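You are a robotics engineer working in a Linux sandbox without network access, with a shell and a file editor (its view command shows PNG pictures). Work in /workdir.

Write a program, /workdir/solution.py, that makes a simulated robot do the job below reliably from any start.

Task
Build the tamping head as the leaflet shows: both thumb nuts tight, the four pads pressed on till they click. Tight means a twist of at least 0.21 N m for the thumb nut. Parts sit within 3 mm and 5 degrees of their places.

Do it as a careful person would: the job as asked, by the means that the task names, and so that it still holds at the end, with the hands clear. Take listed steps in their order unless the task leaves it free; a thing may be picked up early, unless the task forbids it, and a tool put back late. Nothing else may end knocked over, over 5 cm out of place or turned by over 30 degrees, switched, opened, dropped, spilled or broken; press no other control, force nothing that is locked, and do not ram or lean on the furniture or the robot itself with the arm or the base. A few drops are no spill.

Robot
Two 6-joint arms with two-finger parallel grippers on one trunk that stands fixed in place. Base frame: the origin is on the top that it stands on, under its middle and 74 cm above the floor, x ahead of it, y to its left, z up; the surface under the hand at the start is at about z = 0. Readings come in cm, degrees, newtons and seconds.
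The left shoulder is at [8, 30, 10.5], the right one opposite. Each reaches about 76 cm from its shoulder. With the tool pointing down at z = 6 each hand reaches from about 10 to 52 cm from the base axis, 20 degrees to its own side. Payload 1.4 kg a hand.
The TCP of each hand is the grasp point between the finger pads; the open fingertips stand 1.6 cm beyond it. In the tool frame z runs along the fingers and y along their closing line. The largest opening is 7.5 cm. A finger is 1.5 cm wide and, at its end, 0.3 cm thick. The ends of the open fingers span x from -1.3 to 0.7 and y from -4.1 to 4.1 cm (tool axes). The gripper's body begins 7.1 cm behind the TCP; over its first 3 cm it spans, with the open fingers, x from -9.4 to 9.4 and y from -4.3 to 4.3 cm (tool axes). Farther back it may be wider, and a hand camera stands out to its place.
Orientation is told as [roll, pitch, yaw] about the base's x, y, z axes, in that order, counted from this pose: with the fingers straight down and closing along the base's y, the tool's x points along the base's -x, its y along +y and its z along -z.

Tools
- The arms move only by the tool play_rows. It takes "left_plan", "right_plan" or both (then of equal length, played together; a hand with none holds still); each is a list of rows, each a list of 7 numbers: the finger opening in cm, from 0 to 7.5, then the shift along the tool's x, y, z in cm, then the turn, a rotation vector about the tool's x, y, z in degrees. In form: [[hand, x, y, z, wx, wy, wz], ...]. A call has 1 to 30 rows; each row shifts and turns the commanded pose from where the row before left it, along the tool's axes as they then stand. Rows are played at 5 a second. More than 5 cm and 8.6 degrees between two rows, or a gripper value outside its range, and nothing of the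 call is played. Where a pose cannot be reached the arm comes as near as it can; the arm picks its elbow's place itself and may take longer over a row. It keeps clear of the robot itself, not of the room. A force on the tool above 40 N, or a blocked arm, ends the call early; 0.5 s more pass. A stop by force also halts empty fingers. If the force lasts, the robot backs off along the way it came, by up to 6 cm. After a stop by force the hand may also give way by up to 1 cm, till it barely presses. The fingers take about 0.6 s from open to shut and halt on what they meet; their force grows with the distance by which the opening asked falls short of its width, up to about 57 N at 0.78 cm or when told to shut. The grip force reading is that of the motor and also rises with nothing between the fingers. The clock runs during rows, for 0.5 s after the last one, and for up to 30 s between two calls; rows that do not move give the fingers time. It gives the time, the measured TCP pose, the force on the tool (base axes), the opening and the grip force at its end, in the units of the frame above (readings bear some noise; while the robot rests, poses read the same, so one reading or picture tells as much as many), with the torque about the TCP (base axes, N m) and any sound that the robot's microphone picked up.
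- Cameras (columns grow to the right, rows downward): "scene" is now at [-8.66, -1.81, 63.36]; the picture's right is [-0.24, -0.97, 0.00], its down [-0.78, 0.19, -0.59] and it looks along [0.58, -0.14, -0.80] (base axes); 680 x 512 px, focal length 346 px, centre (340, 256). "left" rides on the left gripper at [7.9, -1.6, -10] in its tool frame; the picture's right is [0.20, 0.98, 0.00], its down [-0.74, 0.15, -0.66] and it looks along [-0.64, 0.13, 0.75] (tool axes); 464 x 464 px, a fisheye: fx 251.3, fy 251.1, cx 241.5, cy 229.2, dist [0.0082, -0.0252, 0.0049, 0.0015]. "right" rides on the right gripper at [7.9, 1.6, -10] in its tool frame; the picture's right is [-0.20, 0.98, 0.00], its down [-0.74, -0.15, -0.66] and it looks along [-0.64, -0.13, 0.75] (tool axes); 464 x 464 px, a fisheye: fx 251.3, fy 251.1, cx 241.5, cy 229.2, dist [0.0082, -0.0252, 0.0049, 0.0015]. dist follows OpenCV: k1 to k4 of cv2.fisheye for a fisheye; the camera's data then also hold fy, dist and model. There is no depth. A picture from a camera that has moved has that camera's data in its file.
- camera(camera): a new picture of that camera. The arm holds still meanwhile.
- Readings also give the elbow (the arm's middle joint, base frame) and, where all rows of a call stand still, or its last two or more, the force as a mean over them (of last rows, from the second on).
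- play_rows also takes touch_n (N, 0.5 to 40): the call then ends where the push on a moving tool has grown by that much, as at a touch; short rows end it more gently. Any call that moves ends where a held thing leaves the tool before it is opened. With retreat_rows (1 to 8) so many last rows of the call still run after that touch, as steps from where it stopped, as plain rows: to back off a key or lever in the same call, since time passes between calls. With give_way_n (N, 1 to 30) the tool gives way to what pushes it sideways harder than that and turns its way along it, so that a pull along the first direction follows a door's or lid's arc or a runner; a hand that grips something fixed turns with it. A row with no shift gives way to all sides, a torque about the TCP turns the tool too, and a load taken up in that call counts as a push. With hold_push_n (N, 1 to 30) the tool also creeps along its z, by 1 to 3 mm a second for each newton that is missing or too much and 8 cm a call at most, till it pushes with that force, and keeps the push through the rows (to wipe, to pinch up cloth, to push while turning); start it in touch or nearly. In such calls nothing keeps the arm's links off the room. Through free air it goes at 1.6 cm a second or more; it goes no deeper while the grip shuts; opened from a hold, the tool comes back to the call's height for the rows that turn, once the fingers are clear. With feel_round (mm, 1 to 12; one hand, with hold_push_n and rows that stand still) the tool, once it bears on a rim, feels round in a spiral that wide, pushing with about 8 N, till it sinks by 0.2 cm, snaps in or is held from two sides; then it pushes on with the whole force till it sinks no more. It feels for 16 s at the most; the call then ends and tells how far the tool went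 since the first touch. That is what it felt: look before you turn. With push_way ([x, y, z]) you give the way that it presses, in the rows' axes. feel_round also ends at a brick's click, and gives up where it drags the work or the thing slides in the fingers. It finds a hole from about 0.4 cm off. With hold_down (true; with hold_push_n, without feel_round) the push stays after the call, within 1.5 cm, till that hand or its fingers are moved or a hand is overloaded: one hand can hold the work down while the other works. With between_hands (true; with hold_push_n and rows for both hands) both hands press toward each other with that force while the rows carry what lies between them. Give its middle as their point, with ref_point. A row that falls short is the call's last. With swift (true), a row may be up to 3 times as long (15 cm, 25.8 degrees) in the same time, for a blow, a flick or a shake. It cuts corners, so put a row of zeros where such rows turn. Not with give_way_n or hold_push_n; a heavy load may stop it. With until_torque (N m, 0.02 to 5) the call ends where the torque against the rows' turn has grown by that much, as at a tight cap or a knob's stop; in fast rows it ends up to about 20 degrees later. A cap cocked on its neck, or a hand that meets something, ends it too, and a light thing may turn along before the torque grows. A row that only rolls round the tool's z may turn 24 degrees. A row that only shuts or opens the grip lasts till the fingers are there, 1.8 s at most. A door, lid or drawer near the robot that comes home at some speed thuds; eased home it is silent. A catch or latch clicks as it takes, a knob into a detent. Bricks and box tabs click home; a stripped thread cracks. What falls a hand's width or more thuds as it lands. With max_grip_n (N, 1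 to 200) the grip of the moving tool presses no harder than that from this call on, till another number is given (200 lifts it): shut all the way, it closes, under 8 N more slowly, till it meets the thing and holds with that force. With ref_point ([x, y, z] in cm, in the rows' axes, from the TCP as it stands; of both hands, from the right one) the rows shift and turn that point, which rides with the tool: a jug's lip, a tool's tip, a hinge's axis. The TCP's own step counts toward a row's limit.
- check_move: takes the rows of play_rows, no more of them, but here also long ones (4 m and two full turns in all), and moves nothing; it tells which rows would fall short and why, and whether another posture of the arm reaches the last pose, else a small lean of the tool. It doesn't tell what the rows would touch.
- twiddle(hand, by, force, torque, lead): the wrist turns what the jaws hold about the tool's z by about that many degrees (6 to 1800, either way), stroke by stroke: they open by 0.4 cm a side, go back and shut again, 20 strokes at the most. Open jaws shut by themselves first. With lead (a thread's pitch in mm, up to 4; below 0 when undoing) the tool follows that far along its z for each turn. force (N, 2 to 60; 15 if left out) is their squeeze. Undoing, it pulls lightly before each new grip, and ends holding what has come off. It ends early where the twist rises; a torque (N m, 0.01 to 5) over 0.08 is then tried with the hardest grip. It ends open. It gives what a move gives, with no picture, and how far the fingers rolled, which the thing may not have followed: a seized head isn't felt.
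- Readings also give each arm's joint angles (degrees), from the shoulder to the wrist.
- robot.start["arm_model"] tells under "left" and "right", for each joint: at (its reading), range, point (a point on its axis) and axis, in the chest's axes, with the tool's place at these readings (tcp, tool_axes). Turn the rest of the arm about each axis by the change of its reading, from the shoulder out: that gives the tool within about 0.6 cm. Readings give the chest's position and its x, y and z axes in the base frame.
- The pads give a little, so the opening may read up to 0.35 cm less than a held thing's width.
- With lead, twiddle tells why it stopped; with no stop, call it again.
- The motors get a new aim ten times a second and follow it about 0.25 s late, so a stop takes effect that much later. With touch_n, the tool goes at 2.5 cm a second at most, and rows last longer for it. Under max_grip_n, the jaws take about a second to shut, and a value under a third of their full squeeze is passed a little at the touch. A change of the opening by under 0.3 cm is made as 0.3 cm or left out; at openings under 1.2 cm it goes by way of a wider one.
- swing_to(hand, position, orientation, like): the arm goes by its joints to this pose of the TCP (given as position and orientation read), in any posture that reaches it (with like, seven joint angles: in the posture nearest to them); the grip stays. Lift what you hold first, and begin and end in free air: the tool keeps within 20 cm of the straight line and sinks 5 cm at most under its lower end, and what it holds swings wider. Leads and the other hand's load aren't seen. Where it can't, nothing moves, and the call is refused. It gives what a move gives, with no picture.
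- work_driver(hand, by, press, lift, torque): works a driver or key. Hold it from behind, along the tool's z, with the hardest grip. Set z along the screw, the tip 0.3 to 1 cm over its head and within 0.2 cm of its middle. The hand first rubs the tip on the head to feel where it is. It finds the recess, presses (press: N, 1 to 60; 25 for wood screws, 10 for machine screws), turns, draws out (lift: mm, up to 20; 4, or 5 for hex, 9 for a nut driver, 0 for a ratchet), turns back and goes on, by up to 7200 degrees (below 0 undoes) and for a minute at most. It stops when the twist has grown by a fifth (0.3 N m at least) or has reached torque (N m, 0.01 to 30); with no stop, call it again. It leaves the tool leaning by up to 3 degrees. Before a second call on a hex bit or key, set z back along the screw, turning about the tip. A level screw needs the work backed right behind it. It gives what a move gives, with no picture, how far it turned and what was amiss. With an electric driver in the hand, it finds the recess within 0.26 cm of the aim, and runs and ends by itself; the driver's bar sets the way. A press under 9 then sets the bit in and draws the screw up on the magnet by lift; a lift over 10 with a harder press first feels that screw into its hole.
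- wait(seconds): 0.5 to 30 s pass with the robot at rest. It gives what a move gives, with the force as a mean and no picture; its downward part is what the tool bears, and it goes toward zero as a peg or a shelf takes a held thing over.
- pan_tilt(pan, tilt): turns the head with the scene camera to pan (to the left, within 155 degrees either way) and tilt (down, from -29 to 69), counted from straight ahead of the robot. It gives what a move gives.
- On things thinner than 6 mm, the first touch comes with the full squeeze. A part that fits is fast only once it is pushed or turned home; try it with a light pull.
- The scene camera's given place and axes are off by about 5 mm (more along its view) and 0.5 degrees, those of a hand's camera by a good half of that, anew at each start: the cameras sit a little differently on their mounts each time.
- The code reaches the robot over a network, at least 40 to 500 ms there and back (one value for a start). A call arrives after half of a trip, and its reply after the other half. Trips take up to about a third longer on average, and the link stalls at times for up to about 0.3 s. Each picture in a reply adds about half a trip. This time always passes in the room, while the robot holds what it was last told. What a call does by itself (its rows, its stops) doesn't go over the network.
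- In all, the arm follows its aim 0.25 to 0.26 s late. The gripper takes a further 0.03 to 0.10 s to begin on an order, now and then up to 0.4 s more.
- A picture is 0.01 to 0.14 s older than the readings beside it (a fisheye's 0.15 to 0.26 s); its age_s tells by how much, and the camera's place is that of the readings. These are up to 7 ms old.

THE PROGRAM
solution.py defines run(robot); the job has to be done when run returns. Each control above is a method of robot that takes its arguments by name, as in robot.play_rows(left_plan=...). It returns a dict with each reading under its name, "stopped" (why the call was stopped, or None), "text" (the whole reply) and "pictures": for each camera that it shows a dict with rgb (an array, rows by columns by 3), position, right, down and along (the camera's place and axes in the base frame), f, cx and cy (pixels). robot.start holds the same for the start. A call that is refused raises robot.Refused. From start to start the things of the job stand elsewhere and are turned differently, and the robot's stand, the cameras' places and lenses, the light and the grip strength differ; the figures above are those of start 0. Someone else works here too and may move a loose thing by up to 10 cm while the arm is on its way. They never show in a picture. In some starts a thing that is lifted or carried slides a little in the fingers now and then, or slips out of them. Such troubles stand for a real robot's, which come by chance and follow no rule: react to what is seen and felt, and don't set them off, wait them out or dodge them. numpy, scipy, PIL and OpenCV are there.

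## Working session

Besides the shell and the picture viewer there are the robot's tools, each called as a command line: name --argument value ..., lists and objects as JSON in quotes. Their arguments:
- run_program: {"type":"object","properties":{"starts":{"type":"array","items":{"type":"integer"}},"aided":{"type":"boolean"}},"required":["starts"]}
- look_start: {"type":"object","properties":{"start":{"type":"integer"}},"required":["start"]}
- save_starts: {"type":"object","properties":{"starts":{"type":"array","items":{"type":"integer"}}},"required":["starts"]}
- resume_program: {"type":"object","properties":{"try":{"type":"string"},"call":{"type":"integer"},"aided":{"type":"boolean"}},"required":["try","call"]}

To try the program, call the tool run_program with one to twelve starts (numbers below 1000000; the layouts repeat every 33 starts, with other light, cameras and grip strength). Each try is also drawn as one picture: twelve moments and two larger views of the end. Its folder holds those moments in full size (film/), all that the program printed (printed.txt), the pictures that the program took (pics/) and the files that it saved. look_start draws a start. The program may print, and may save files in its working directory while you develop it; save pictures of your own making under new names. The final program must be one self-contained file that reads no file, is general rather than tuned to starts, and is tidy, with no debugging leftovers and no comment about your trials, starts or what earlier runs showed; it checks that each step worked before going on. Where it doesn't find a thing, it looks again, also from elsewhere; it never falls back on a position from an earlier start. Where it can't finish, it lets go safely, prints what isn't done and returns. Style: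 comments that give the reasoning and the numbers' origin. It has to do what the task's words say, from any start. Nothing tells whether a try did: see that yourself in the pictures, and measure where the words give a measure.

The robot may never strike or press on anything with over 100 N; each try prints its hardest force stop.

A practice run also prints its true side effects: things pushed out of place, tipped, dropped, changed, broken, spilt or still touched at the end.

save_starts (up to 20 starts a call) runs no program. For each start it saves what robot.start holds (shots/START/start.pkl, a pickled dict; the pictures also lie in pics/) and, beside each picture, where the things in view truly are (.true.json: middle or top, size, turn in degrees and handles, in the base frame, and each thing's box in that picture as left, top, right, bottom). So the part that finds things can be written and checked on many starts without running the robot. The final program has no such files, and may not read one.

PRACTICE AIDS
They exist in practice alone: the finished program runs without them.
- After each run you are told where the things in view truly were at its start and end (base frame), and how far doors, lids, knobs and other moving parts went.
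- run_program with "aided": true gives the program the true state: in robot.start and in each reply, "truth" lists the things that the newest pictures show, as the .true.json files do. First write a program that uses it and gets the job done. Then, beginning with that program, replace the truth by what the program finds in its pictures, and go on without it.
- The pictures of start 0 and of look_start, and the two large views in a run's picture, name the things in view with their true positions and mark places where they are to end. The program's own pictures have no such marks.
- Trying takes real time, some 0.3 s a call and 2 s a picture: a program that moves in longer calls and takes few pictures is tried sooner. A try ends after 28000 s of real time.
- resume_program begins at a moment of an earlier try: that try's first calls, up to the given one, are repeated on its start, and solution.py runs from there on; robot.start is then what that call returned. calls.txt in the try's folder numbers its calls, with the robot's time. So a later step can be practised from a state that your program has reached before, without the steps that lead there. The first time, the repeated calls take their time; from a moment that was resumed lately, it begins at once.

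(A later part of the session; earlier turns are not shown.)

run_program --starts '[1,9,13,14,22,5,17,3,0,7,20,29]' --aided true

```text
start 1: the program ran to its end; ended at 2866 s after 1501 calls; force stops 0; side effects: th pad3 is still touched; picture: runs/038_start1/film.png
truly, at the start (base frame, cm): air manifold middle [42.2, -21.4, 5.0], turned 69.0 degrees; cylinder barrel middle [30.8, 16.3, 2.5], turned 105.0 degrees; piston rod middle [23.1, 1.9, 3.8], turned 40.0 degrees; cylinder barrel middle [29.5, -2.6, 2.5], turned -141.0 degrees; piston rod middle [16.1, 8.1, 3.8], turned 131.0 degrees; cylinder barrel middle [59.7, 3.1, 2.5], turned 77.0 degrees; piston rod middle [32.6, 9.4, 3.8], turned -52.0 degrees; cylinder barrel middle [5.0, -7.3, 2.5], turned -25.0 degrees; piston rod middle [34.1, 2.6, 3.8], turned -90.0 degrees; guide plate middle [16.1, -16.1, 0.6], turned -4.0 degrees; tamping pad middle [21.3, -26.4, 1.3], turned 16.0 degrees; tamping pad middle [23.8, -52.9, 1.3], turned 45.0 degrees; tamping pad middle [46.2, -48.7, 1.3], turned 125.0 degrees; tamping pad middle [37.9, -51.6, 1.3], turned 18.0 degrees; thumb nut middle [27.9, -41.5, 0.9], turned 61.0 degrees; thumb nut middle [39.4, -43.1, 0.9], turned 146.0 degrees
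truly, at the end (base frame, cm): air manifold middle [42.2, -21.4, 5.0], turned 69.0 degrees; cylinder barrel middle [45.3, -13.0, 4.9], turned 83.0 degrees; piston rod middle [43.3, -18.6, 6.8], turned -11.0 degrees; cylinder barrel middle [41.1, -24.2, 4.9], turned 177.0 degrees; piston rod middle [41.1, -24.2, 6.8], turned 59.0 degrees; cylinder barrel middle [43.3, -18.6, 4.9], turned 108.0 degrees; piston rod middle [45.4, -13.0, 6.8], turned -82.0 degrees; cylinder barrel middle [39.0, -29.8, 4.9], turned -35.0 degrees; piston rod middle [39.0, -29.8, 6.8], turned -142.0 degrees; guide plate middle [42.2, -21.4, 8.0], turned 69.0 degrees; tamping pad middle [21.3, -26.4, 1.3], turned 16.0 degrees; tamping pad middle [41.1, -24.2, 10.9], turned 104.0 degrees; tamping pad middle [46.2, -48.7, 1.3], turned 125.0 degrees; tamping pad middle [38.0, -51.6, 1.3], turned 18.0 degrees; thumb nut middle [47.1, -8.6, 9.4], turned 58.0 degrees; leaflet middle [62.9, -28.3, 13.3], turned -91.0 degrees
RuntimeError('too many calls') last ['tight', 'pad3'] troubles 6 real 5561

start 9: the program ran to its end; ended at 1052 s after 444 calls; force stops 0; side effects: none; picture: runs/038_start9/film.png
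truly, at the start (base frame, cm): air manifold middle [39.6, 17.3, 5.0], turned -133.0 degrees; cylinder barrel middle [37.1, 40.3, 2.5], turned -116.0 degrees; piston rod middle [58.5, 40.8, 3.8], turned -55.0 degrees; cylinder barrel middle [59.6, 55.7, 2.5], turned 33.0 degrees; piston rod middle [46.7, 38.8, 3.8], turned -63.0 degrees; cylinder barrel middle [52.1, 6.3, 2.5], turned -93.0 degrees; piston rod middle [56.0, 18.7, 3.8], turned -94.0 degrees; cylinder barrel middle [41.1, 7.7, 2.5], turned -145.0 degrees; piston rod middle [75.6, 41.2, 3.8], turned 48.0 degrees; guide plate middle [33.6, 22.9, 0.6], turned -136.0 degrees; tamping pad middle [13.4, -2.1, 1.3], turned 14.0 degrees; tamping pad middle [20.1, -20.1, 1.3], turned -21.0 degrees; tamping pad middle [46.4, -0.7, 1.3], turned -122.0 degrees; tamping pad middle [31.5, -4.5, 1.3], turned 96.0 degrees; thumb nut middle [17.2, 23.1, 0.9], turned -83.0 degrees; thumb nut middle [8.7, 5.1, 0.9], turned 101.0 degrees
truly, at the end (base frame, cm): air manifold middle [39.6, 17.3, 5.0], turned -133.0 degrees; cylinder barrel middle [41.6, 19.5, 4.9], turned -149.0 degrees; piston rod middle [37.6, 15.1, 6.8], turned -85.0 degrees; cylinder barrel middle [37.6, 15.1, 4.9], turned -40.0 degrees; piston rod middle [33.4, 10.8, 6.8], turned -105.0 degrees; cylinder barrel middle [45.7, 23.9, 4.9], turned -46.0 degrees; piston rod middle [41.7, 19.5, 6.8], turned -97.0 degrees; cylinder barrel middle [33.4, 10.8, 4.9], turned -148.0 degrees; piston rod middle [45.7, 23.9, 6.8], turned 36.0 degrees; guide plate middle [35.4, 21.6, 0.6], turned -134.0 degrees; tamping pad middle [13.4, -2.1, 1.3], turned 14.0 degrees; tamping pad middle [20.1, -20.1, 1.3], turned -21.0 degrees; tamping pad middle [46.4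, -0.7, 1.3], turned -122.0 degrees; tamping pad middle [31.5, -4.5, 1.3], turned 96.0 degrees; thumb nut middle [17.2, 23.1, 0.9], turned -83.0 degrees; thumb nut middle [8.7, 5.1, 0.9], turned 101.0 degrees
ok last ['trouble444', 'end'] troubles 11 real 1053

start 13: the program ran to its end; ended at 1896 s after 742 calls; force stops 0; side effects: none; picture: runs/038_start13/film.png
truly, at the start (base frame, cm): air manifold middle [38.1, 12.8, 5.0], turned -133.0 degrees; cylinder barrel middle [40.0, 37.1, 2.5], turned -148.0 degrees; piston rod middle [57.0, 52.5, 3.8], turned -64.0 degrees; cylinder barrel middle [60.4, 15.7, 2.5], turned -75.0 degrees; piston rod middle [66.0, 20.4, 3.8], turned -51.0 degrees; cylinder barrel middle [54.5, 32.8, 2.5], turned -38.0 degrees; piston rod middle [48.6, 12.8, 3.8], turned 30.0 degrees; cylinder barrel middle [47.1, 36.3, 2.5], turned 63.0 degrees; piston rod middle [79.2, 25.9, 3.8], turned 95.0 degrees; guide plate middle [24.7, 19.6, 0.6], turned -123.0 degrees; tamping pad middle [45.3, 5.6, 1.3], turned -100.0 degrees; tamping pad middle [18.8, -8.0, 1.3], turned 85.0 degrees; tamping pad middle [28.7, -9.6, 1.3], turned 24.0 degrees; tamping pad middle [22.3, -19.1, 1.3], turned 1.0 degrees; thumb nut middle [22.5, -0.3, 0.9], turned 22.0 degrees; thumb nut middle [14.8, -1.1, 0.9], turned -50.0 degrees
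truly, at the end (base frame, cm): air manifold middle [38.0, 12.9, 5.0], turned -133.0 degrees; cylinder barrel middle [32.0, 6.3, 4.9], turned -148.0 degrees; piston rod middle [32.0, 6.3, 6.8], turned -123.0 degrees; cylinder barrel middle [44.1, 19.5, 4.9], turned -38.0 degrees; piston rod middle [36.0, 10.7, 6.8], turned -84.0 degrees; cylinder barrel middle [36.0, 10.7, 4.9], turned -20.0 degrees; piston rod middle [40.0, 15.1, 6.8], turned 26.0 degrees; cylinder barrel middle [40.0, 15.1, 4.9], turned 30.0 degrees; piston rod middle [44.1, 19.5, 6.8], turned 67.0 degrees; guide plate middle [38.1, 12.9, 8.1], turned -133.0 degrees; tamping pad middle [45.3, 5.6, 1.3], turned -100.0 degrees; tamping pad middle [18.8, -8.0, 1.3], turned 85.0 degrees; tamping pad middle [28.7, -9.6, 1.3], turned 24.0 degrees; tamping pad middle [22.3, -19.1, 1.3], turned 1.0 degrees; thumb nut middle [28.7, 2.8, 9.7], turned 34.0 degrees; thumb nut middle [47.4, 22.9, 9.4], turned 8.0 degrees
ok last ['trouble739', 'end'] troubles 17 real 2257

start 14: the program ran to its end; ended at 3162 s after 1499 calls; force stops 0; side effects: none; picture: runs/038_start14/film.png
truly, at the start (base frame, cm): air manifold middle [34.7, 7.2, 5.0], turned -134.0 degrees; cylinder barrel middle [43.4, 47.2, 2.5], turned -161.0 degrees; piston rod middle [68.1, 24.4, 3.8], turned 21.0 degrees; cylinder barrel middle [51.4, 34.4, 2.5], turned 59.0 degrees; piston rod middle [55.0, 10.2, 3.8], turned 88.0 degrees; cylinder barrel middle [61.2, 43.6, 2.5], turned 144.0 degrees; piston rod middle [76.6, 28.3, 3.8], turned -142.0 degrees; cylinder barrel middle [44.4, -1.0, 2.5], turned 66.0 degrees; piston rod middle [53.4, 48.3, 3.8], turned -134.0 degrees; guide plate middle [27.7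, 30.3, 0.6], turned 64.0 degrees; tamping pad middle [36.2, -9.6, 1.3], turned -18.0 degrees; tamping pad middle [17.1, -10.4, 1.3], turned -75.0 degrees; tamping pad middle [6.1, -13.9, 1.3], turned -166.0 degrees; tamping pad middle [28.2, -12.3, 1.3], turned -172.0 degrees; thumb nut middle [14.7, 15.8, 0.9], turned -10.0 degrees; thumb nut middle [34.0, -3.5, 0.9], turned 133.0 degrees
truly, at the end (base frame, cm): air manifold middle [34.6, 7.3, 5.0], turned -134.0 degrees; cylinder barrel middle [32.5, 5.1, 4.9], turned -165.0 degrees; cylinder barrel middle [36.6, 9.5, 4.9], turned 14.0 degrees; cylinder barrel middle [40.7, 13.8, 4.9], turned 150.0 degrees; cylinder barrel middle [28.3, 0.8, 4.9], turned 93.0 degrees; guide plate middle [34.5, 7.3, 8.0], turned 46.0 degrees; tamping pad middle [36.6, 9.5, 10.9], turned 128.0 degrees; tamping pad middle [32.4, 5.1, 10.9], turned -49.0 degrees; tamping pad middle [28.3, 0.8, 10.9], turned -178.0 degrees; tamping pad middle [40.7, 13.8, 10.9], turned -115.0 degrees; thumb nut middle [25.1, -2.6, 9.4], turned -47.0 degrees; thumb nut middle [44.0, 17.2, 9.4], turned -168.0 degrees
ok last ['pad0', 'end'] troubles 8 real 5124

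start 22: the program ran to its end; ended at 2642 s after 1242 calls; force stops 0; side effects: none; picture: runs/038_start22/film.png
truly, at the start (base frame, cm): air manifold middle [35.0, -12.9, 5.0], turned 139.0 degrees; cylinder barrel middle [39.4, -4.3, 2.5], turned -129.0 degrees; piston rod middle [10.8, 16.0, 3.8], turned -73.0 degrees; cylinder barrel middle [9.5, -9.0, 2.5], turned -5.0 degrees; piston rod middle [5.5, -14.7, 3.8], turned -42.0 degrees; cylinder barrel middle [15.9, 25.9, 2.5], turned -178.0 degrees; piston rod middle [18.8, 3.8, 3.8], turned 46.0 degrees; cylinder barrel middle [42.3, 1.6, 2.5], turned -147.0 degrees; piston rod middle [46.0, -13.0, 3.8], turned 176.0 degrees; guide plate middle [25.5, -24.1, 0.6], turned -42.0 degrees; tamping pad middle [75.3, -38.1, 1.3], turned 176.0 degrees; tamping pad middle [53.3, -24.7, 1.3], turned 146.0 degrees; tamping pad middle [61.5, -28.8, 1.3], turned -15.0 degrees; tamping pad middle [67.3, -34.4, 1.3], turned 7.0 degrees; thumb nut middle [61.3, -51.8, 0.9], turned -136.0 degrees; piston holder middle [24.0, 12.7, 0.8], turned -45.0 degrees
truly, at the end (base frame, cm): air manifold middle [34.9, -12.9, 5.0], turned 138.0 degrees; cylinder barrel middle [37.1, -14.9, 4.9], turned -140.0 degrees; cylinder barrel middle [32.7, -10.9, 4.9], turned -107.0 degrees; piston rod middle [32.6, -11.0, 6.8], turned -94.0 degrees; piston rod middle [28.2, -7.0, 6.8], turned 34.0 degrees; cylinder barrel middle [28.2, -7.0, 4.9], turned -169.0 degrees; piston rod middle [37.1, -14.9, 6.8], turned 175.0 degrees; guide plate middle [34.9, -12.9, 8.0], turned -42.0 degrees; tamping pad middle [75.3, -38.1, 1.3], turned 176.0 degrees; tamping pad middle [32.6, -11.0, 10.9], turned -165.0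 degrees; tamping pad middle [41.6, -18.9, 10.9], turned -17.0 degrees; tamping pad middle [28.2, -7.0, 10.9], turned 6.0 degrees; thumb nut middle [24.7, -3.8, 9.4], turned -91.0 degrees; thumb nut middle [45.2, -22.0, 9.4], turned -136.0 degrees
ok last ['trouble1240', 'end'] troubles 13 real 4164

start 5: the program ran to its end; ended at 2625 s after 1273 calls; force stops 0; side effects: none; picture: runs/038_start5/film.png
truly, at the start (base frame, cm): air manifold middle [32.8, -5.9, 5.0], turned -87.0 degrees; cylinder barrel middle [50.1, 11.9, 2.5], turned 124.0 degrees; piston rod middle [47.7, 27.2, 3.8], turned 111.0 degrees; cylinder barrel middle [24.1, 22.6, 2.5], turned -90.0 degrees; piston rod middle [19.7, 9.9, 3.8], turned -65.0 degrees; cylinder barrel middle [49.8, 0.9, 2.5], turned -157.0 degrees; cylinder barrel middle [32.6, 36.4, 2.5], turned -78.0 degrees; piston rod middle [44.5, -7.6, 3.8], turned -132.0 degrees; guide plate middle [11.0, 2.1, 0.6], turned 101.0 degrees; tamping pad middle [37.8, -28.0, 1.3], turned -148.0 degrees; tamping pad middle [22.0, -14.0, 1.3], turned -124.0 degrees; tamping pad middle [45.8, -17.6, 1.3], turned 103.0 degrees; tamping pad middle [26.8, -25.8, 1.3], turned 14.0 degrees; thumb nut middle [43.7, -0.8, 0.9], turned 53.0 degrees; thumb nut middle [41.8, -42.3, 0.9], turned 35.0 degrees; piston holder middle [41.0, 27.0, 0.8], turned -90.0 degrees
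truly, at the end (base frame, cm): air manifold middle [32.8, -5.9, 5.0], turned -87.0 degrees; cylinder barrel middle [32.9, -8.9, 4.9], turned 98.0 degrees; piston rod middle [32.6, -2.9, 6.8], turned 64.0 degrees; cylinder barrel middle [32.2, 3.1, 4.9], turned -139.0 degrees; cylinder barrel middle [32.6, -2.9, 4.9], turned -144.0 degrees; piston rod middle [32.2, 3.1, 6.8], turned 63.0 degrees; cylinder barrel middle [33.3, -14.9, 4.9], turned -164.0 degrees; piston rod middle [32.9, -8.9, 6.8], turned -130.0 degrees; guide plate middle [32.8, -5.9, 8.0], turned 93.0 degrees; tamping pad middle [32.9, -8.9, 10.9], turned -115.0 degrees; tamping pad middle [32.6, -2.9, 10.9], turned -179.0 degrees; tamping pad middle [33.3, -14.9, 10.9], turned 126.0 degrees; tamping pad middle [32.2, 3.1, 10.9], turned 36.0 degrees; thumb nut middle [32.0, 7.8, 9.4], turned 25.0 degrees; thumb nut middle [33.6, -19.6, 9.4], turned 62.0 degrees
ok last ['pad0', 'end'] troubles 5 real 4341

start 17: the program ran to its end; ended at 3352 s after 1501 calls; force stops 0; side effects: th pad0 is still touched; picture: runs/038_start17/film.png
truly, at the start (base frame, cm): air manifold middle [37.5, -16.3, 5.0], turned 127.0 degrees; cylinder barrel middle [6.4, 5.4, 2.5], turned -108.0 degrees; piston rod middle [22.8, 30.5, 3.8], turned 100.0 degrees; cylinder barrel middle [13.0, 1.7, 2.5], turned 58.0 degrees; piston rod middle [4.7, -17.3, 3.8], turned 170.0 degrees; cylinder barrel middle [-0.6, 15.7, 2.5], turned -57.0 degrees; piston rod middle [39.9, -5.2, 3.8], turned -130.0 degrees; cylinder barrel middle [-5.8, -6.9, 2.5], turned 17.0 degrees; piston rod middle [35.7, 0.0, 3.8], turned -35.0 degrees; guide plate middle [23.7, -18.0, 0.6], turned -48.0 degrees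; tamping pad middle [59.1, -43.4, 1.3], turned 55.0 degrees; tamping pad middle [24.8, -33.0, 1.3], turned -96.0 degrees; tamping pad middle [53.4, -33.2, 1.3], turned 130.0 degrees; tamping pad middle [61.6, -31.7, 1.3], turned 146.0 degrees; thumb nut middle [40.1, -36.1, 0.9], turned -10.0 degrees; thumb nut middle [53.1, -15.3, 0.9], turned 150.0 degrees
truly, at the end (base frame, cm): air manifold middle [37.5, -16.3, 5.0], turned 126.0 degrees; cylinder barrel middle [42.8, -23.6, 4.9], turned -173.0 degrees; cylinder barrel middle [35.7, -13.9, 4.9], turned 4.0 degrees; piston rod middle [39.3, -18.7, 6.8], turned 119.0 degrees; cylinder barrel middle [32.2, -9.0, 4.9], turned -11.0 degrees; cylinder barrel middle [39.3, -18.7, 4.9], turned 151.0 degrees; guide plate middle [37.5, -16.3, 8.0], turned -54.0 degrees; tamping pad middle [39.6, -18.7, 11.9], turned -168.0 degrees; tamping pad middle [35.7, -13.9, 10.9], turned -90.0 degrees; tamping pad middle [42.8, -23.6, 10.9], turned 97.0 degrees; tamping pad middle [32.2, -9.1, 10.9], turned 170.0 degrees; thumb nut middle [45.6, -27.3, 9.4], turned -76.0 degrees; thumb nut middle [29.4, -5.3, 9.5], turned -176.0 degrees; leaflet middle [56.4, 6.1, 13.3], turned -44.0 degrees; piston holder middle [17.0, 12.7, 0.8], turned -45.0 degrees
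RuntimeError('too many calls') last ['trouble1393', 'trouble1428'] troubles 13 real 5420

start 3: the program ran to its end; ended at 2665 s after 1384 calls; force stops 0; side effects: none; picture: runs/038_start3/film.png
truly, at the start (base frame, cm): air manifold middle [32.8, 7.3, 5.0], turned -128.0 degrees; cylinder barrel middle [36.8, 51.7, 2.5], turned 75.0 degrees; piston rod middle [54.6, 40.4, 3.8], turned -120.0 degrees; cylinder barrel middle [49.0, 28.6, 2.5], turned 120.0 degrees; piston rod middle [42.6, 32.2, 3.8], turned -144.0 degrees; cylinder barrel middle [23.0, 26.4, 2.5], turned -42.0 degrees; piston rod middle [42.8, 41.2, 3.8], turned 10.0 degrees; cylinder barrel middle [56.7, 48.1, 2.5], turned 146.0 degrees; piston rod middle [51.0, 17.2, 3.8], turned 37.0 degrees; guide plate middle [26.5, 17.1, 0.6], turned -138.0 degrees; tamping pad middle [16.2, 19.4, 1.3], turned 146.0 degrees; tamping pad middle [24.3, -13.8, 1.3], turned -90.0 degrees; tamping pad middle [33.8, -7.8, 1.3], turned 38.0 degrees; tamping pad middle [12.8, -22.4, 1.3], turned 101.0 degrees; thumb nut middle [42.8, 1.4, 0.9], turned 151.0 degrees; thumb nut middle [39.8, -4.2, 0.9], turned -94.0 degrees
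truly, at the end (base frame, cm): air manifold middle [32.8, 7.4, 5.0], turned -128.0 degrees; cylinder barrel middle [30.9, 5.0, 4.9], turned -53.0 degrees; cylinder barrel middle [34.6, 9.8, 4.9], turned 82.0 degrees; cylinder barrel middle [27.2, 0.3, 4.9], turned -120.0 degrees; cylinder barrel middle [38.3, 14.5, 4.9], turned 158.0 degrees; guide plate middle [32.7, 7.4, 8.0], turned -128.0 degrees; tamping pad middle [30.9, 5.0, 10.9], turned 112.0 degrees; tamping pad middle [38.2, 14.5, 10.9], turned -58.0 degrees; tamping pad middle [27.2, 0.3, 10.9], turned 50.0 degrees; tamping pad middle [34.6, 9.8, 10.9], turned 133.0 degrees; thumb nut middle [41.2, 18.2, 9.4], turned 42.0 degrees; thumb nut middle [24.4, -3.5, 9.5], turned -37.0 degrees
ok last ['pad0', 'end'] troubles 7 real 4606

start 0: the program ran to its end; ended at 490 s after 172 calls; force stops 0; side effects: none; picture: runs/038_start0/film.png
truly, at the start (base frame, cm): air manifold middle [32.7, -12.9, 5.0], turned -88.0 degrees; cylinder barrel middle [27.3, 13.0, 2.5], turned 71.0 degrees; piston rod middle [46.0, -6.0, 3.8], turned -93.0 degrees; cylinder barrel middle [24.7, 20.1, 2.5], turned -67.0 degrees; piston rod middle [59.8, 10.8, 3.8], turned -145.0 degrees; cylinder barrel middle [47.6, -0.9, 2.5], turned -129.0 degrees; piston rod middle [19.9, 14.7, 3.8], turned -167.0 degrees; cylinder barrel middle [54.3, 17.6, 2.5], turned -174.0 degrees; piston rod middle [47.6, 6.5, 3.8], turned -158.0 degrees; guide plate middle [19.9, -17.8, 0.6], turned -110.0 degrees; tamping pad middle [47.4, -44.7, 1.3], turned 23.0 degrees; tamping pad middle [34.1, -49.2, 1.3], turned -152.0 degrees; tamping pad middle [47.4, -20.1, 1.3], turned -72.0 degrees; tamping pad middle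 [24.1, -38.0, 1.3], turned 120.0 degrees; thumb nut middle [38.9, -32.8, 0.9], turned 21.0 degrees; thumb nut middle [43.2, -12.7, 0.9], turned 131.0 degrees
truly, at the end (base frame, cm): air manifold middle [32.7, -12.9, 5.0], turned -88.0 degrees; cylinder barrel middle [27.3, 13.0, 2.5], turned 71.0 degrees; piston rod middle [46.0, -6.0, 3.8], turned -93.0 degrees; cylinder barrel middle [19.9, 0.7, 1.6], turned -132.0 degrees; piston rod middle [59.8, 10.8, 3.8], turned -145.0 degrees; cylinder barrel middle [47.6, -0.9, 2.5], turned -129.0 degrees; piston rod middle [18.4, 28.5, 1.0], turned -178.0 degrees; cylinder barrel middle [54.3, 17.6, 2.5], turned -174.0 degrees; piston rod middle [47.6, 6.5, 3.8], turned -158.0 degrees; guide plate middle [19.9, -17.8, 0.6], turned -110.0 degrees; tamping pad middle [46.1, -40.4, 1.3], turned 120.0 degrees; tamping pad middle [47.4, -20.1, 1.3], turned -72.0 degrees; thumb nut middle [7.7, -11.7, 1.2], turned -108.0 degrees; thumb nut middle [43.2, -12.7, 0.9], turned 131.0 degrees
ok last ['ready', 'fallen'] troubles 0 real 475

start 7: the program ran to its end; ended at 467 s after 168 calls; force stops 0; side effects: none; picture: runs/038_start7/film.png
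truly, at the start (base frame, cm): air manifold middle [38.4, -14.8, 5.0], turned -90.0 degrees; cylinder barrel middle [20.0, 7.8, 2.5], turned 101.0 degrees; piston rod middle [27.6, 12.8, 3.8], turned -36.0 degrees; cylinder barrel middle [11.4, 0.4, 2.5], turned -18.0 degrees; piston rod middle [31.4, -15.1, 3.8], turned -73.0 degrees; cylinder barrel middle [10.3, 13.1, 2.5], turned 46.0 degrees; piston rod middle [31.6, 27.3, 3.8], turned 54.0 degrees; cylinder barrel middle [51.2, 26.6, 2.5], turned 126.0 degrees; piston rod middle [51.2, 9.2, 3.8], turned -37.0 degrees; guide plate middle [23.9, -12.8, 0.6], turned -87.0 degrees; tamping pad middle [12.5, -9.0, 1.3], turned 175.0 degrees; tamping pad middle [33.3, -52.9, 1.3], turned -73.0 degrees; tamping pad middle [13.5, -23.4, 1.3], turned -65.0 degrees; tamping pad middle [22.1, -39.1, 1.3], turned 156.0 degrees; thumb nut middle [34.5, -35.2, 0.9], turned 147.0 degrees; thumb nut middle [40.0, -34.9, 0.9], turned -174.0 degrees
truly, at the end (base frame, cm): air manifold middle [38.4, -14.8, 5.0], turned -90.0 degrees; cylinder barrel middle [19.0, 15.7, 2.5], turned 101.0 degrees; piston rod middle [27.6, 12.8, 3.8], turned -36.0 degrees; cylinder barrel middle [11.4, 0.4, 2.5], turned -18.0 degrees; piston rod middle [11.5, 8.2, 1.0], turned -134.0 degrees; cylinder barrel middle [18.0, 27.3, 1.6], turned -140.0 degrees; piston rod middle [31.6, 27.3, 3.8], turned 54.0 degrees; cylinder barrel middle [51.2, 26.6, 2.5], turned 126.0 degrees; piston rod middle [51.2, 9.2, 3.8], turned -37.0 degrees; guide plate middle [23.9, -12.8, 0.6], turned -87.0 degrees; tamping pad middle [12.5, -9.0, 1.3], turned 175.0 degrees; tamping pad middle [19.6, 6.9, 1.7], turned 136.0 degrees; tamping pad middle [13.5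, -23.4, 1.3], turned -65.0 degrees; tamping pad middle [22.1, -39.1, 1.3], turned 156.0 degrees
ok last ['ready', 'fallen'] troubles 0 real 457

start 20: the program ran to its end; ended at 518 s after 186 calls; force stops 0; side effects: none; picture: runs/038_start20/film.png
truly, at the start (base frame, cm): air manifold middle [33.5, 0.1, 5.0], turned -92.0 degrees; cylinder barrel middle [8.1, 15.1, 2.5], turned 135.0 degrees; piston rod middle [44.6, 42.8, 3.8], turned -78.0 degrees; cylinder barrel middle [31.7, 31.8, 2.5], turned 87.0 degrees; piston rod middle [34.6, 19.4, 3.8], turned -31.0 degrees; cylinder barrel middle [56.9, 28.6, 2.5], turned 162.0 degrees; piston rod middle [32.6, 25.3, 3.8], turned -101.0 degrees; cylinder barrel middle [46.8, 6.8, 2.5], turned -14.0 degrees; piston rod middle [44.5, 13.3, 3.8], turned 159.0 degrees; guide plate middle [22.8, 22.5, 0.6], turned 82.0 degrees; tamping pad middle [54.3, -24.3, 1.3], turned 25.0 degrees; tamping pad middle [49.4, -8.6, 1.3], turned 105.0 degrees; tamping pad middle [31.2, -25.5, 1.3], turned 32.0 degrees; tamping pad middle [41.5, -22.6, 1.3], turned -58.0 degrees; thumb nut middle [46.1, -2.0, 0.9], turned -112.0 degrees; thumb nut middle [23.4, -31.3, 0.9], turned -162.0 degrees
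truly, at the end (base frame, cm): air manifold middle [33.5, 0.1, 5.0], turned -92.0 degrees; cylinder barrel middle [8.1, 15.1, 2.5], turned 135.0 degrees; piston rod middle [44.6, 42.8, 3.8], turned -78.0 degrees; cylinder barrel middle [16.7, -15.9, 1.6], turned 15.0 degrees; piston rod middle [12.4, 41.4, 1.0], turned 32.0 degrees; cylinder barrel middle [56.9, 28.6, 2.5], turned 162.0 degrees; piston rod middle [32.6, 25.3, 3.8], turned -101.0 degrees; cylinder barrel middle [46.8, 6.8, 2.5], turned -14.0 degrees; piston rod middle [44.5, 13.3, 3.8], turned 159.0 degrees; guide plate middle [22.8, 22.5, 0.6], turned 82.0 degrees; tamping pad middle [54.3, -24.3, 1.3], turned 25.0 degrees; tamping pad middle [49.4, -8.6, 1.3], turned 105.0 degrees; tamping pad middle [29.1, -26.7, 1.7], turned -57.0 degrees; tamping pad middle [41.5, -22.6, 1.3], turned -58.0 degrees; thumb nut middle [46.1, -2.0, 0.9], turned -112.0 degrees; thumb nut middle [18.2, -39.2, 0.9], turned -79.0 degrees
ok last ['ready', 'fallen'] troubles 0 real 470

start 29: the program ran to its end; ended at 504 s after 184 calls; force stops 0; side effects: none; picture: runs/038_start29/film.png
truly, at the start (base frame, cm): air manifold middle [30.4, 6.1, 5.0], turned -91.0 degrees; cylinder barrel middle [39.2, 23.4, 2.5], turned -109.0 degrees; piston rod middle [27.7, 48.4, 3.8], turned -88.0 degrees; cylinder barrel middle [38.5, 14.7, 2.5], turned -171.0 degrees; piston rod middle [46.5, 51.4, 3.8], turned 99.0 degrees; cylinder barrel middle [40.8, 3.5, 2.5], turned -161.0 degrees; piston rod middle [34.0, 28.2, 3.8], turned 77.0 degrees; cylinder barrel middle [26.4, 53.9, 2.5], turned -119.0 degrees; piston rod middle [29.3, 43.2, 3.8], turned 36.0 degrees; guide plate middle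 [22.9, 9.4, 0.6], turned -90.0 degrees; tamping pad middle [40.6, -6.9, 1.3], turned 112.0 degrees; tamping pad middle [13.6, -9.3, 1.3], turned 2.0 degrees; tamping pad middle [27.8, -27.5, 1.3], turned 71.0 degrees; tamping pad middle [42.9, -14.8, 1.3], turned 163.0 degrees; thumb nut middle [7.9, 1.1, 0.9], turned -58.0 degrees; thumb nut middle [24.3, -15.8, 0.9], turned -54.0 degrees
truly, at the end (base frame, cm): air manifold middle [30.4, 6.1, 5.0], turned -91.0 degrees; cylinder barrel middle [39.2, 23.4, 2.5], turned -109.0 degrees; piston rod middle [19.3, 28.2, 1.0], turned -179.0 degrees; cylinder barrel middle [38.5, 14.7, 2.5], turned -171.0 degrees; piston rod middle [46.5, 51.4, 3.8], turned 99.0 degrees; cylinder barrel middle [17.0, -35.2, 1.6], turned 113.0 degrees; piston rod middle [34.0, 28.2, 3.8], turned 77.0 degrees; cylinder barrel middle [26.4, 53.9, 2.5], turned -119.0 degrees; piston rod middle [29.3, 43.2, 3.8], turned 36.0 degrees; guide plate middle [22.9, 9.4, 0.6], turned -90.0 degrees; tamping pad middle [40.6, -6.9, 1.3], turned 112.0 degrees; tamping pad middle [18.3, -10.5, 1.7], turned -31.0 degrees; tamping pad middle [27.8, -27.5, 1.3], turned 71.0 degrees; tamping pad middle [42.9, -14.8, 1.3], turned 163.0 degrees; thumb nut middle [7.9, 1.1, 0.9], turned -58.0 degrees; thumb nut middle [7.9, 14.3, 1.2], turned -155.0 degrees
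ok last ['ready', 'fallen'] troubles 0 real 479
```

```bash
cd /workdir && ls && wc -l src/*.py && cat tail.py
```

```text
__pycache__
build.sh
cal2.py
cal3.py
cal_lib.py
dev.py
dry.py
e0.py
e1.py
e2.py
e3.py
e4.py
e5.py
e6.py
e7.py
e8.py
e_nop.py
fits.pkl
furn.pkl
furn2.pkl
mont.py
nl.sh
old
olddev.py
p1.py
p2.py
patch.py
pics
probe.pkl
runs
shots
solution.py
spots.pkl
src
src_030
src_032
src_036
start0
t.py
t2.py
tail.py
v
why.py
   152 src/1_geometry.py
   189 src/2_parts.py
   161 src/3_sight.py
   103 src/3b_spot.py
   150 src/4_linkage.py
   246 src/5_arm.py
   105 src/6_belief.py
   177 src/7_plan.py
   233 src/8_bench.py
   320 src/8b_handling.py
   304 src/9_job.py
  2140 total


# ======== development harness
import pickle, time, traceback
np.set_printoptions(precision=2, suppress=True, linewidth=170)
LOG = dict(calls=[], views=[], marks={})
KINDS = {k.name: k for k in CUES}
_print = print; _log = open('log.txt', 'w')
def print(*a): _print(*a, file=_log, flush=True)
class Rec:
    def __init__(s, robot): s._r = robot; s.n = 0; s.start = robot.start; s.Refused = robot.Refused
    def __getattr__(s, k):
        f = getattr(s._r, k)
        def g(**kw):
            try: r = f(**kw)
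            except s.Refused as e: s.n += 1; print('  #%d %s REFUSED' % (s.n, k), str(e)[:200]); raise
            s.n += 1
            if s.n > 1500: raise RuntimeError('too many calls')
            if r.get('heard'): print('  #%d heard' % s.n, r['heard'])
            if k == 'camera' and 'truth' in r: LOG.setdefault('truth', {})[s.n] = r['truth']
            LOG['calls'].append((s.n, k, kw, {a: b for a, b in r.items() if a not in ('pictures', 'truth')}))
            if k == 'camera': s.pic = r['pictures'][kw['camera']]
            if k == 'camera' and kw['camera'] == 'scene': LOG.setdefault('scenes', []).append((s.n, s.pic))
            odd = [l for l in r['text'].split('\n') if l and l.split(':')[0] not in r and 'allow a turn' not in l]
            if odd and k != 'camera': print('  #%d %s' % (s.n, k), ' | '.join(odd)[:420])
            return r
        return g
_look = SeeingArm.look
def look(self, *a, **k):
    v = _look(self, *a, **k)
    v.rec = dict(n=self.robot.n, side=self.side, pic=self.robot.pic, tool=self.tool, mount=self.mount, gap=self.gap, fits=[],
                 manifold=self.manifold, held=self.held and (self.held.kind.name, self.held.frame))
    LOG['views'].append(v.rec); return v
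SeeingArm.look = look
_find = View.find
def find(self, expected, outline, spread):
    f = _find(self, expected, outline, spread)
    if hasattr(self, 'rec'):
        e = self.visible(f.frame, outline); p, n = self.drawn(f.frame, e)
        ok = np.zeros(0, bool)
        if len(e):
            q, st = self.edges_near(p, n, e[:, 9:], 2); ok = (st > 1) & (abs(((q - p) * n).sum(1)) < 1)
        self.rec['fits'].append(dict(name=outline.__name__, camera=self.frame, expected=expected, spread=spread, frame=f.frame, cov=f.covariance, share=f.share, count=f.count, px=p, ok=ok,
                                     blockers=[(b.corners, b.planes) for b in self.blockers]))
    return f
View.find = find
def th(t): return t and (t.kind.name, t.frame.copy(), t.doubt)
def mark(job, name):
    LOG['marks'][name] = dict(n=job.robot.n, start=job.robot.start, stood=list(job.stood), loose=[th(t) for t in job.loose], fitted=[th(t) for t in job.fitted], furniture=[th(t) for t in job.furniture],
        arms=[dict(state=a.state.copy(), spread=a.spread.copy(), manifold=a.manifold, calibrated=a.calibrated, opening=a.opening, command=a.command, reading=a.reading, gap=a.gap, habit=a.habit, held=th(a.held)) for a in job.arms])
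    print('MARK', name, 'call', job.robot.n)
def restore(robot, folder, name):
    m = pickle.load(open('/workdir/runs/%s/log.pkl' % folder, 'rb'))['marks'][name]
    robot.resumed = robot.start; robot.start = m['start']; robot.n = m['n']; job = Job(robot); T = lambda t: t and Thing(KINDS[t[0]], *t[1:])
    job.loose, job.fitted, job.furniture = [T(t) for t in m['loose']], [T(t) for t in m['fitted']], [T(t) for t in m['furniture'] if isinstance(t, tuple)]
    for a, d in zip(job.arms, m['arms']):
        a.state[:] = d.pop('state'); d['held'] = T(d['held']); a.__dict__.update(d); a.linkage = a.stated.moved(a.footing(a.errors)); a.reply = robot.resumed
    job.stood = m['stood']
    return job
main = run
def run(robot):
    robot = Rec(robot); t = time.time()
    end = 'ok'
    try: main(robot)
    except Exception as e: print(traceback.format_exc()[-1500:]); end = repr(e)[:100]
    _print(end, 'last', list(LOG['marks'])[-2:], 'troubles', sum(k.startswith('trou') for k in LOG['marks']), 'real %.0f' % (time.time() - t))
    pickle.dump(LOG, open('log.pkl', 'wb'))

def start_number(robot, among):
    for s in among:
        st = pickle.load(open('/workdir/shots/%d/start.pkl' % s, 'rb'))
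        a, b = (cv2.resize(np.asarray(x['pictures']['scene']['rgb'], np.float32), (68, 51), interpolation=cv2.INTER_AREA) for x in (st, robot.start))
        if abs(a - b).mean() < 2: return s
```

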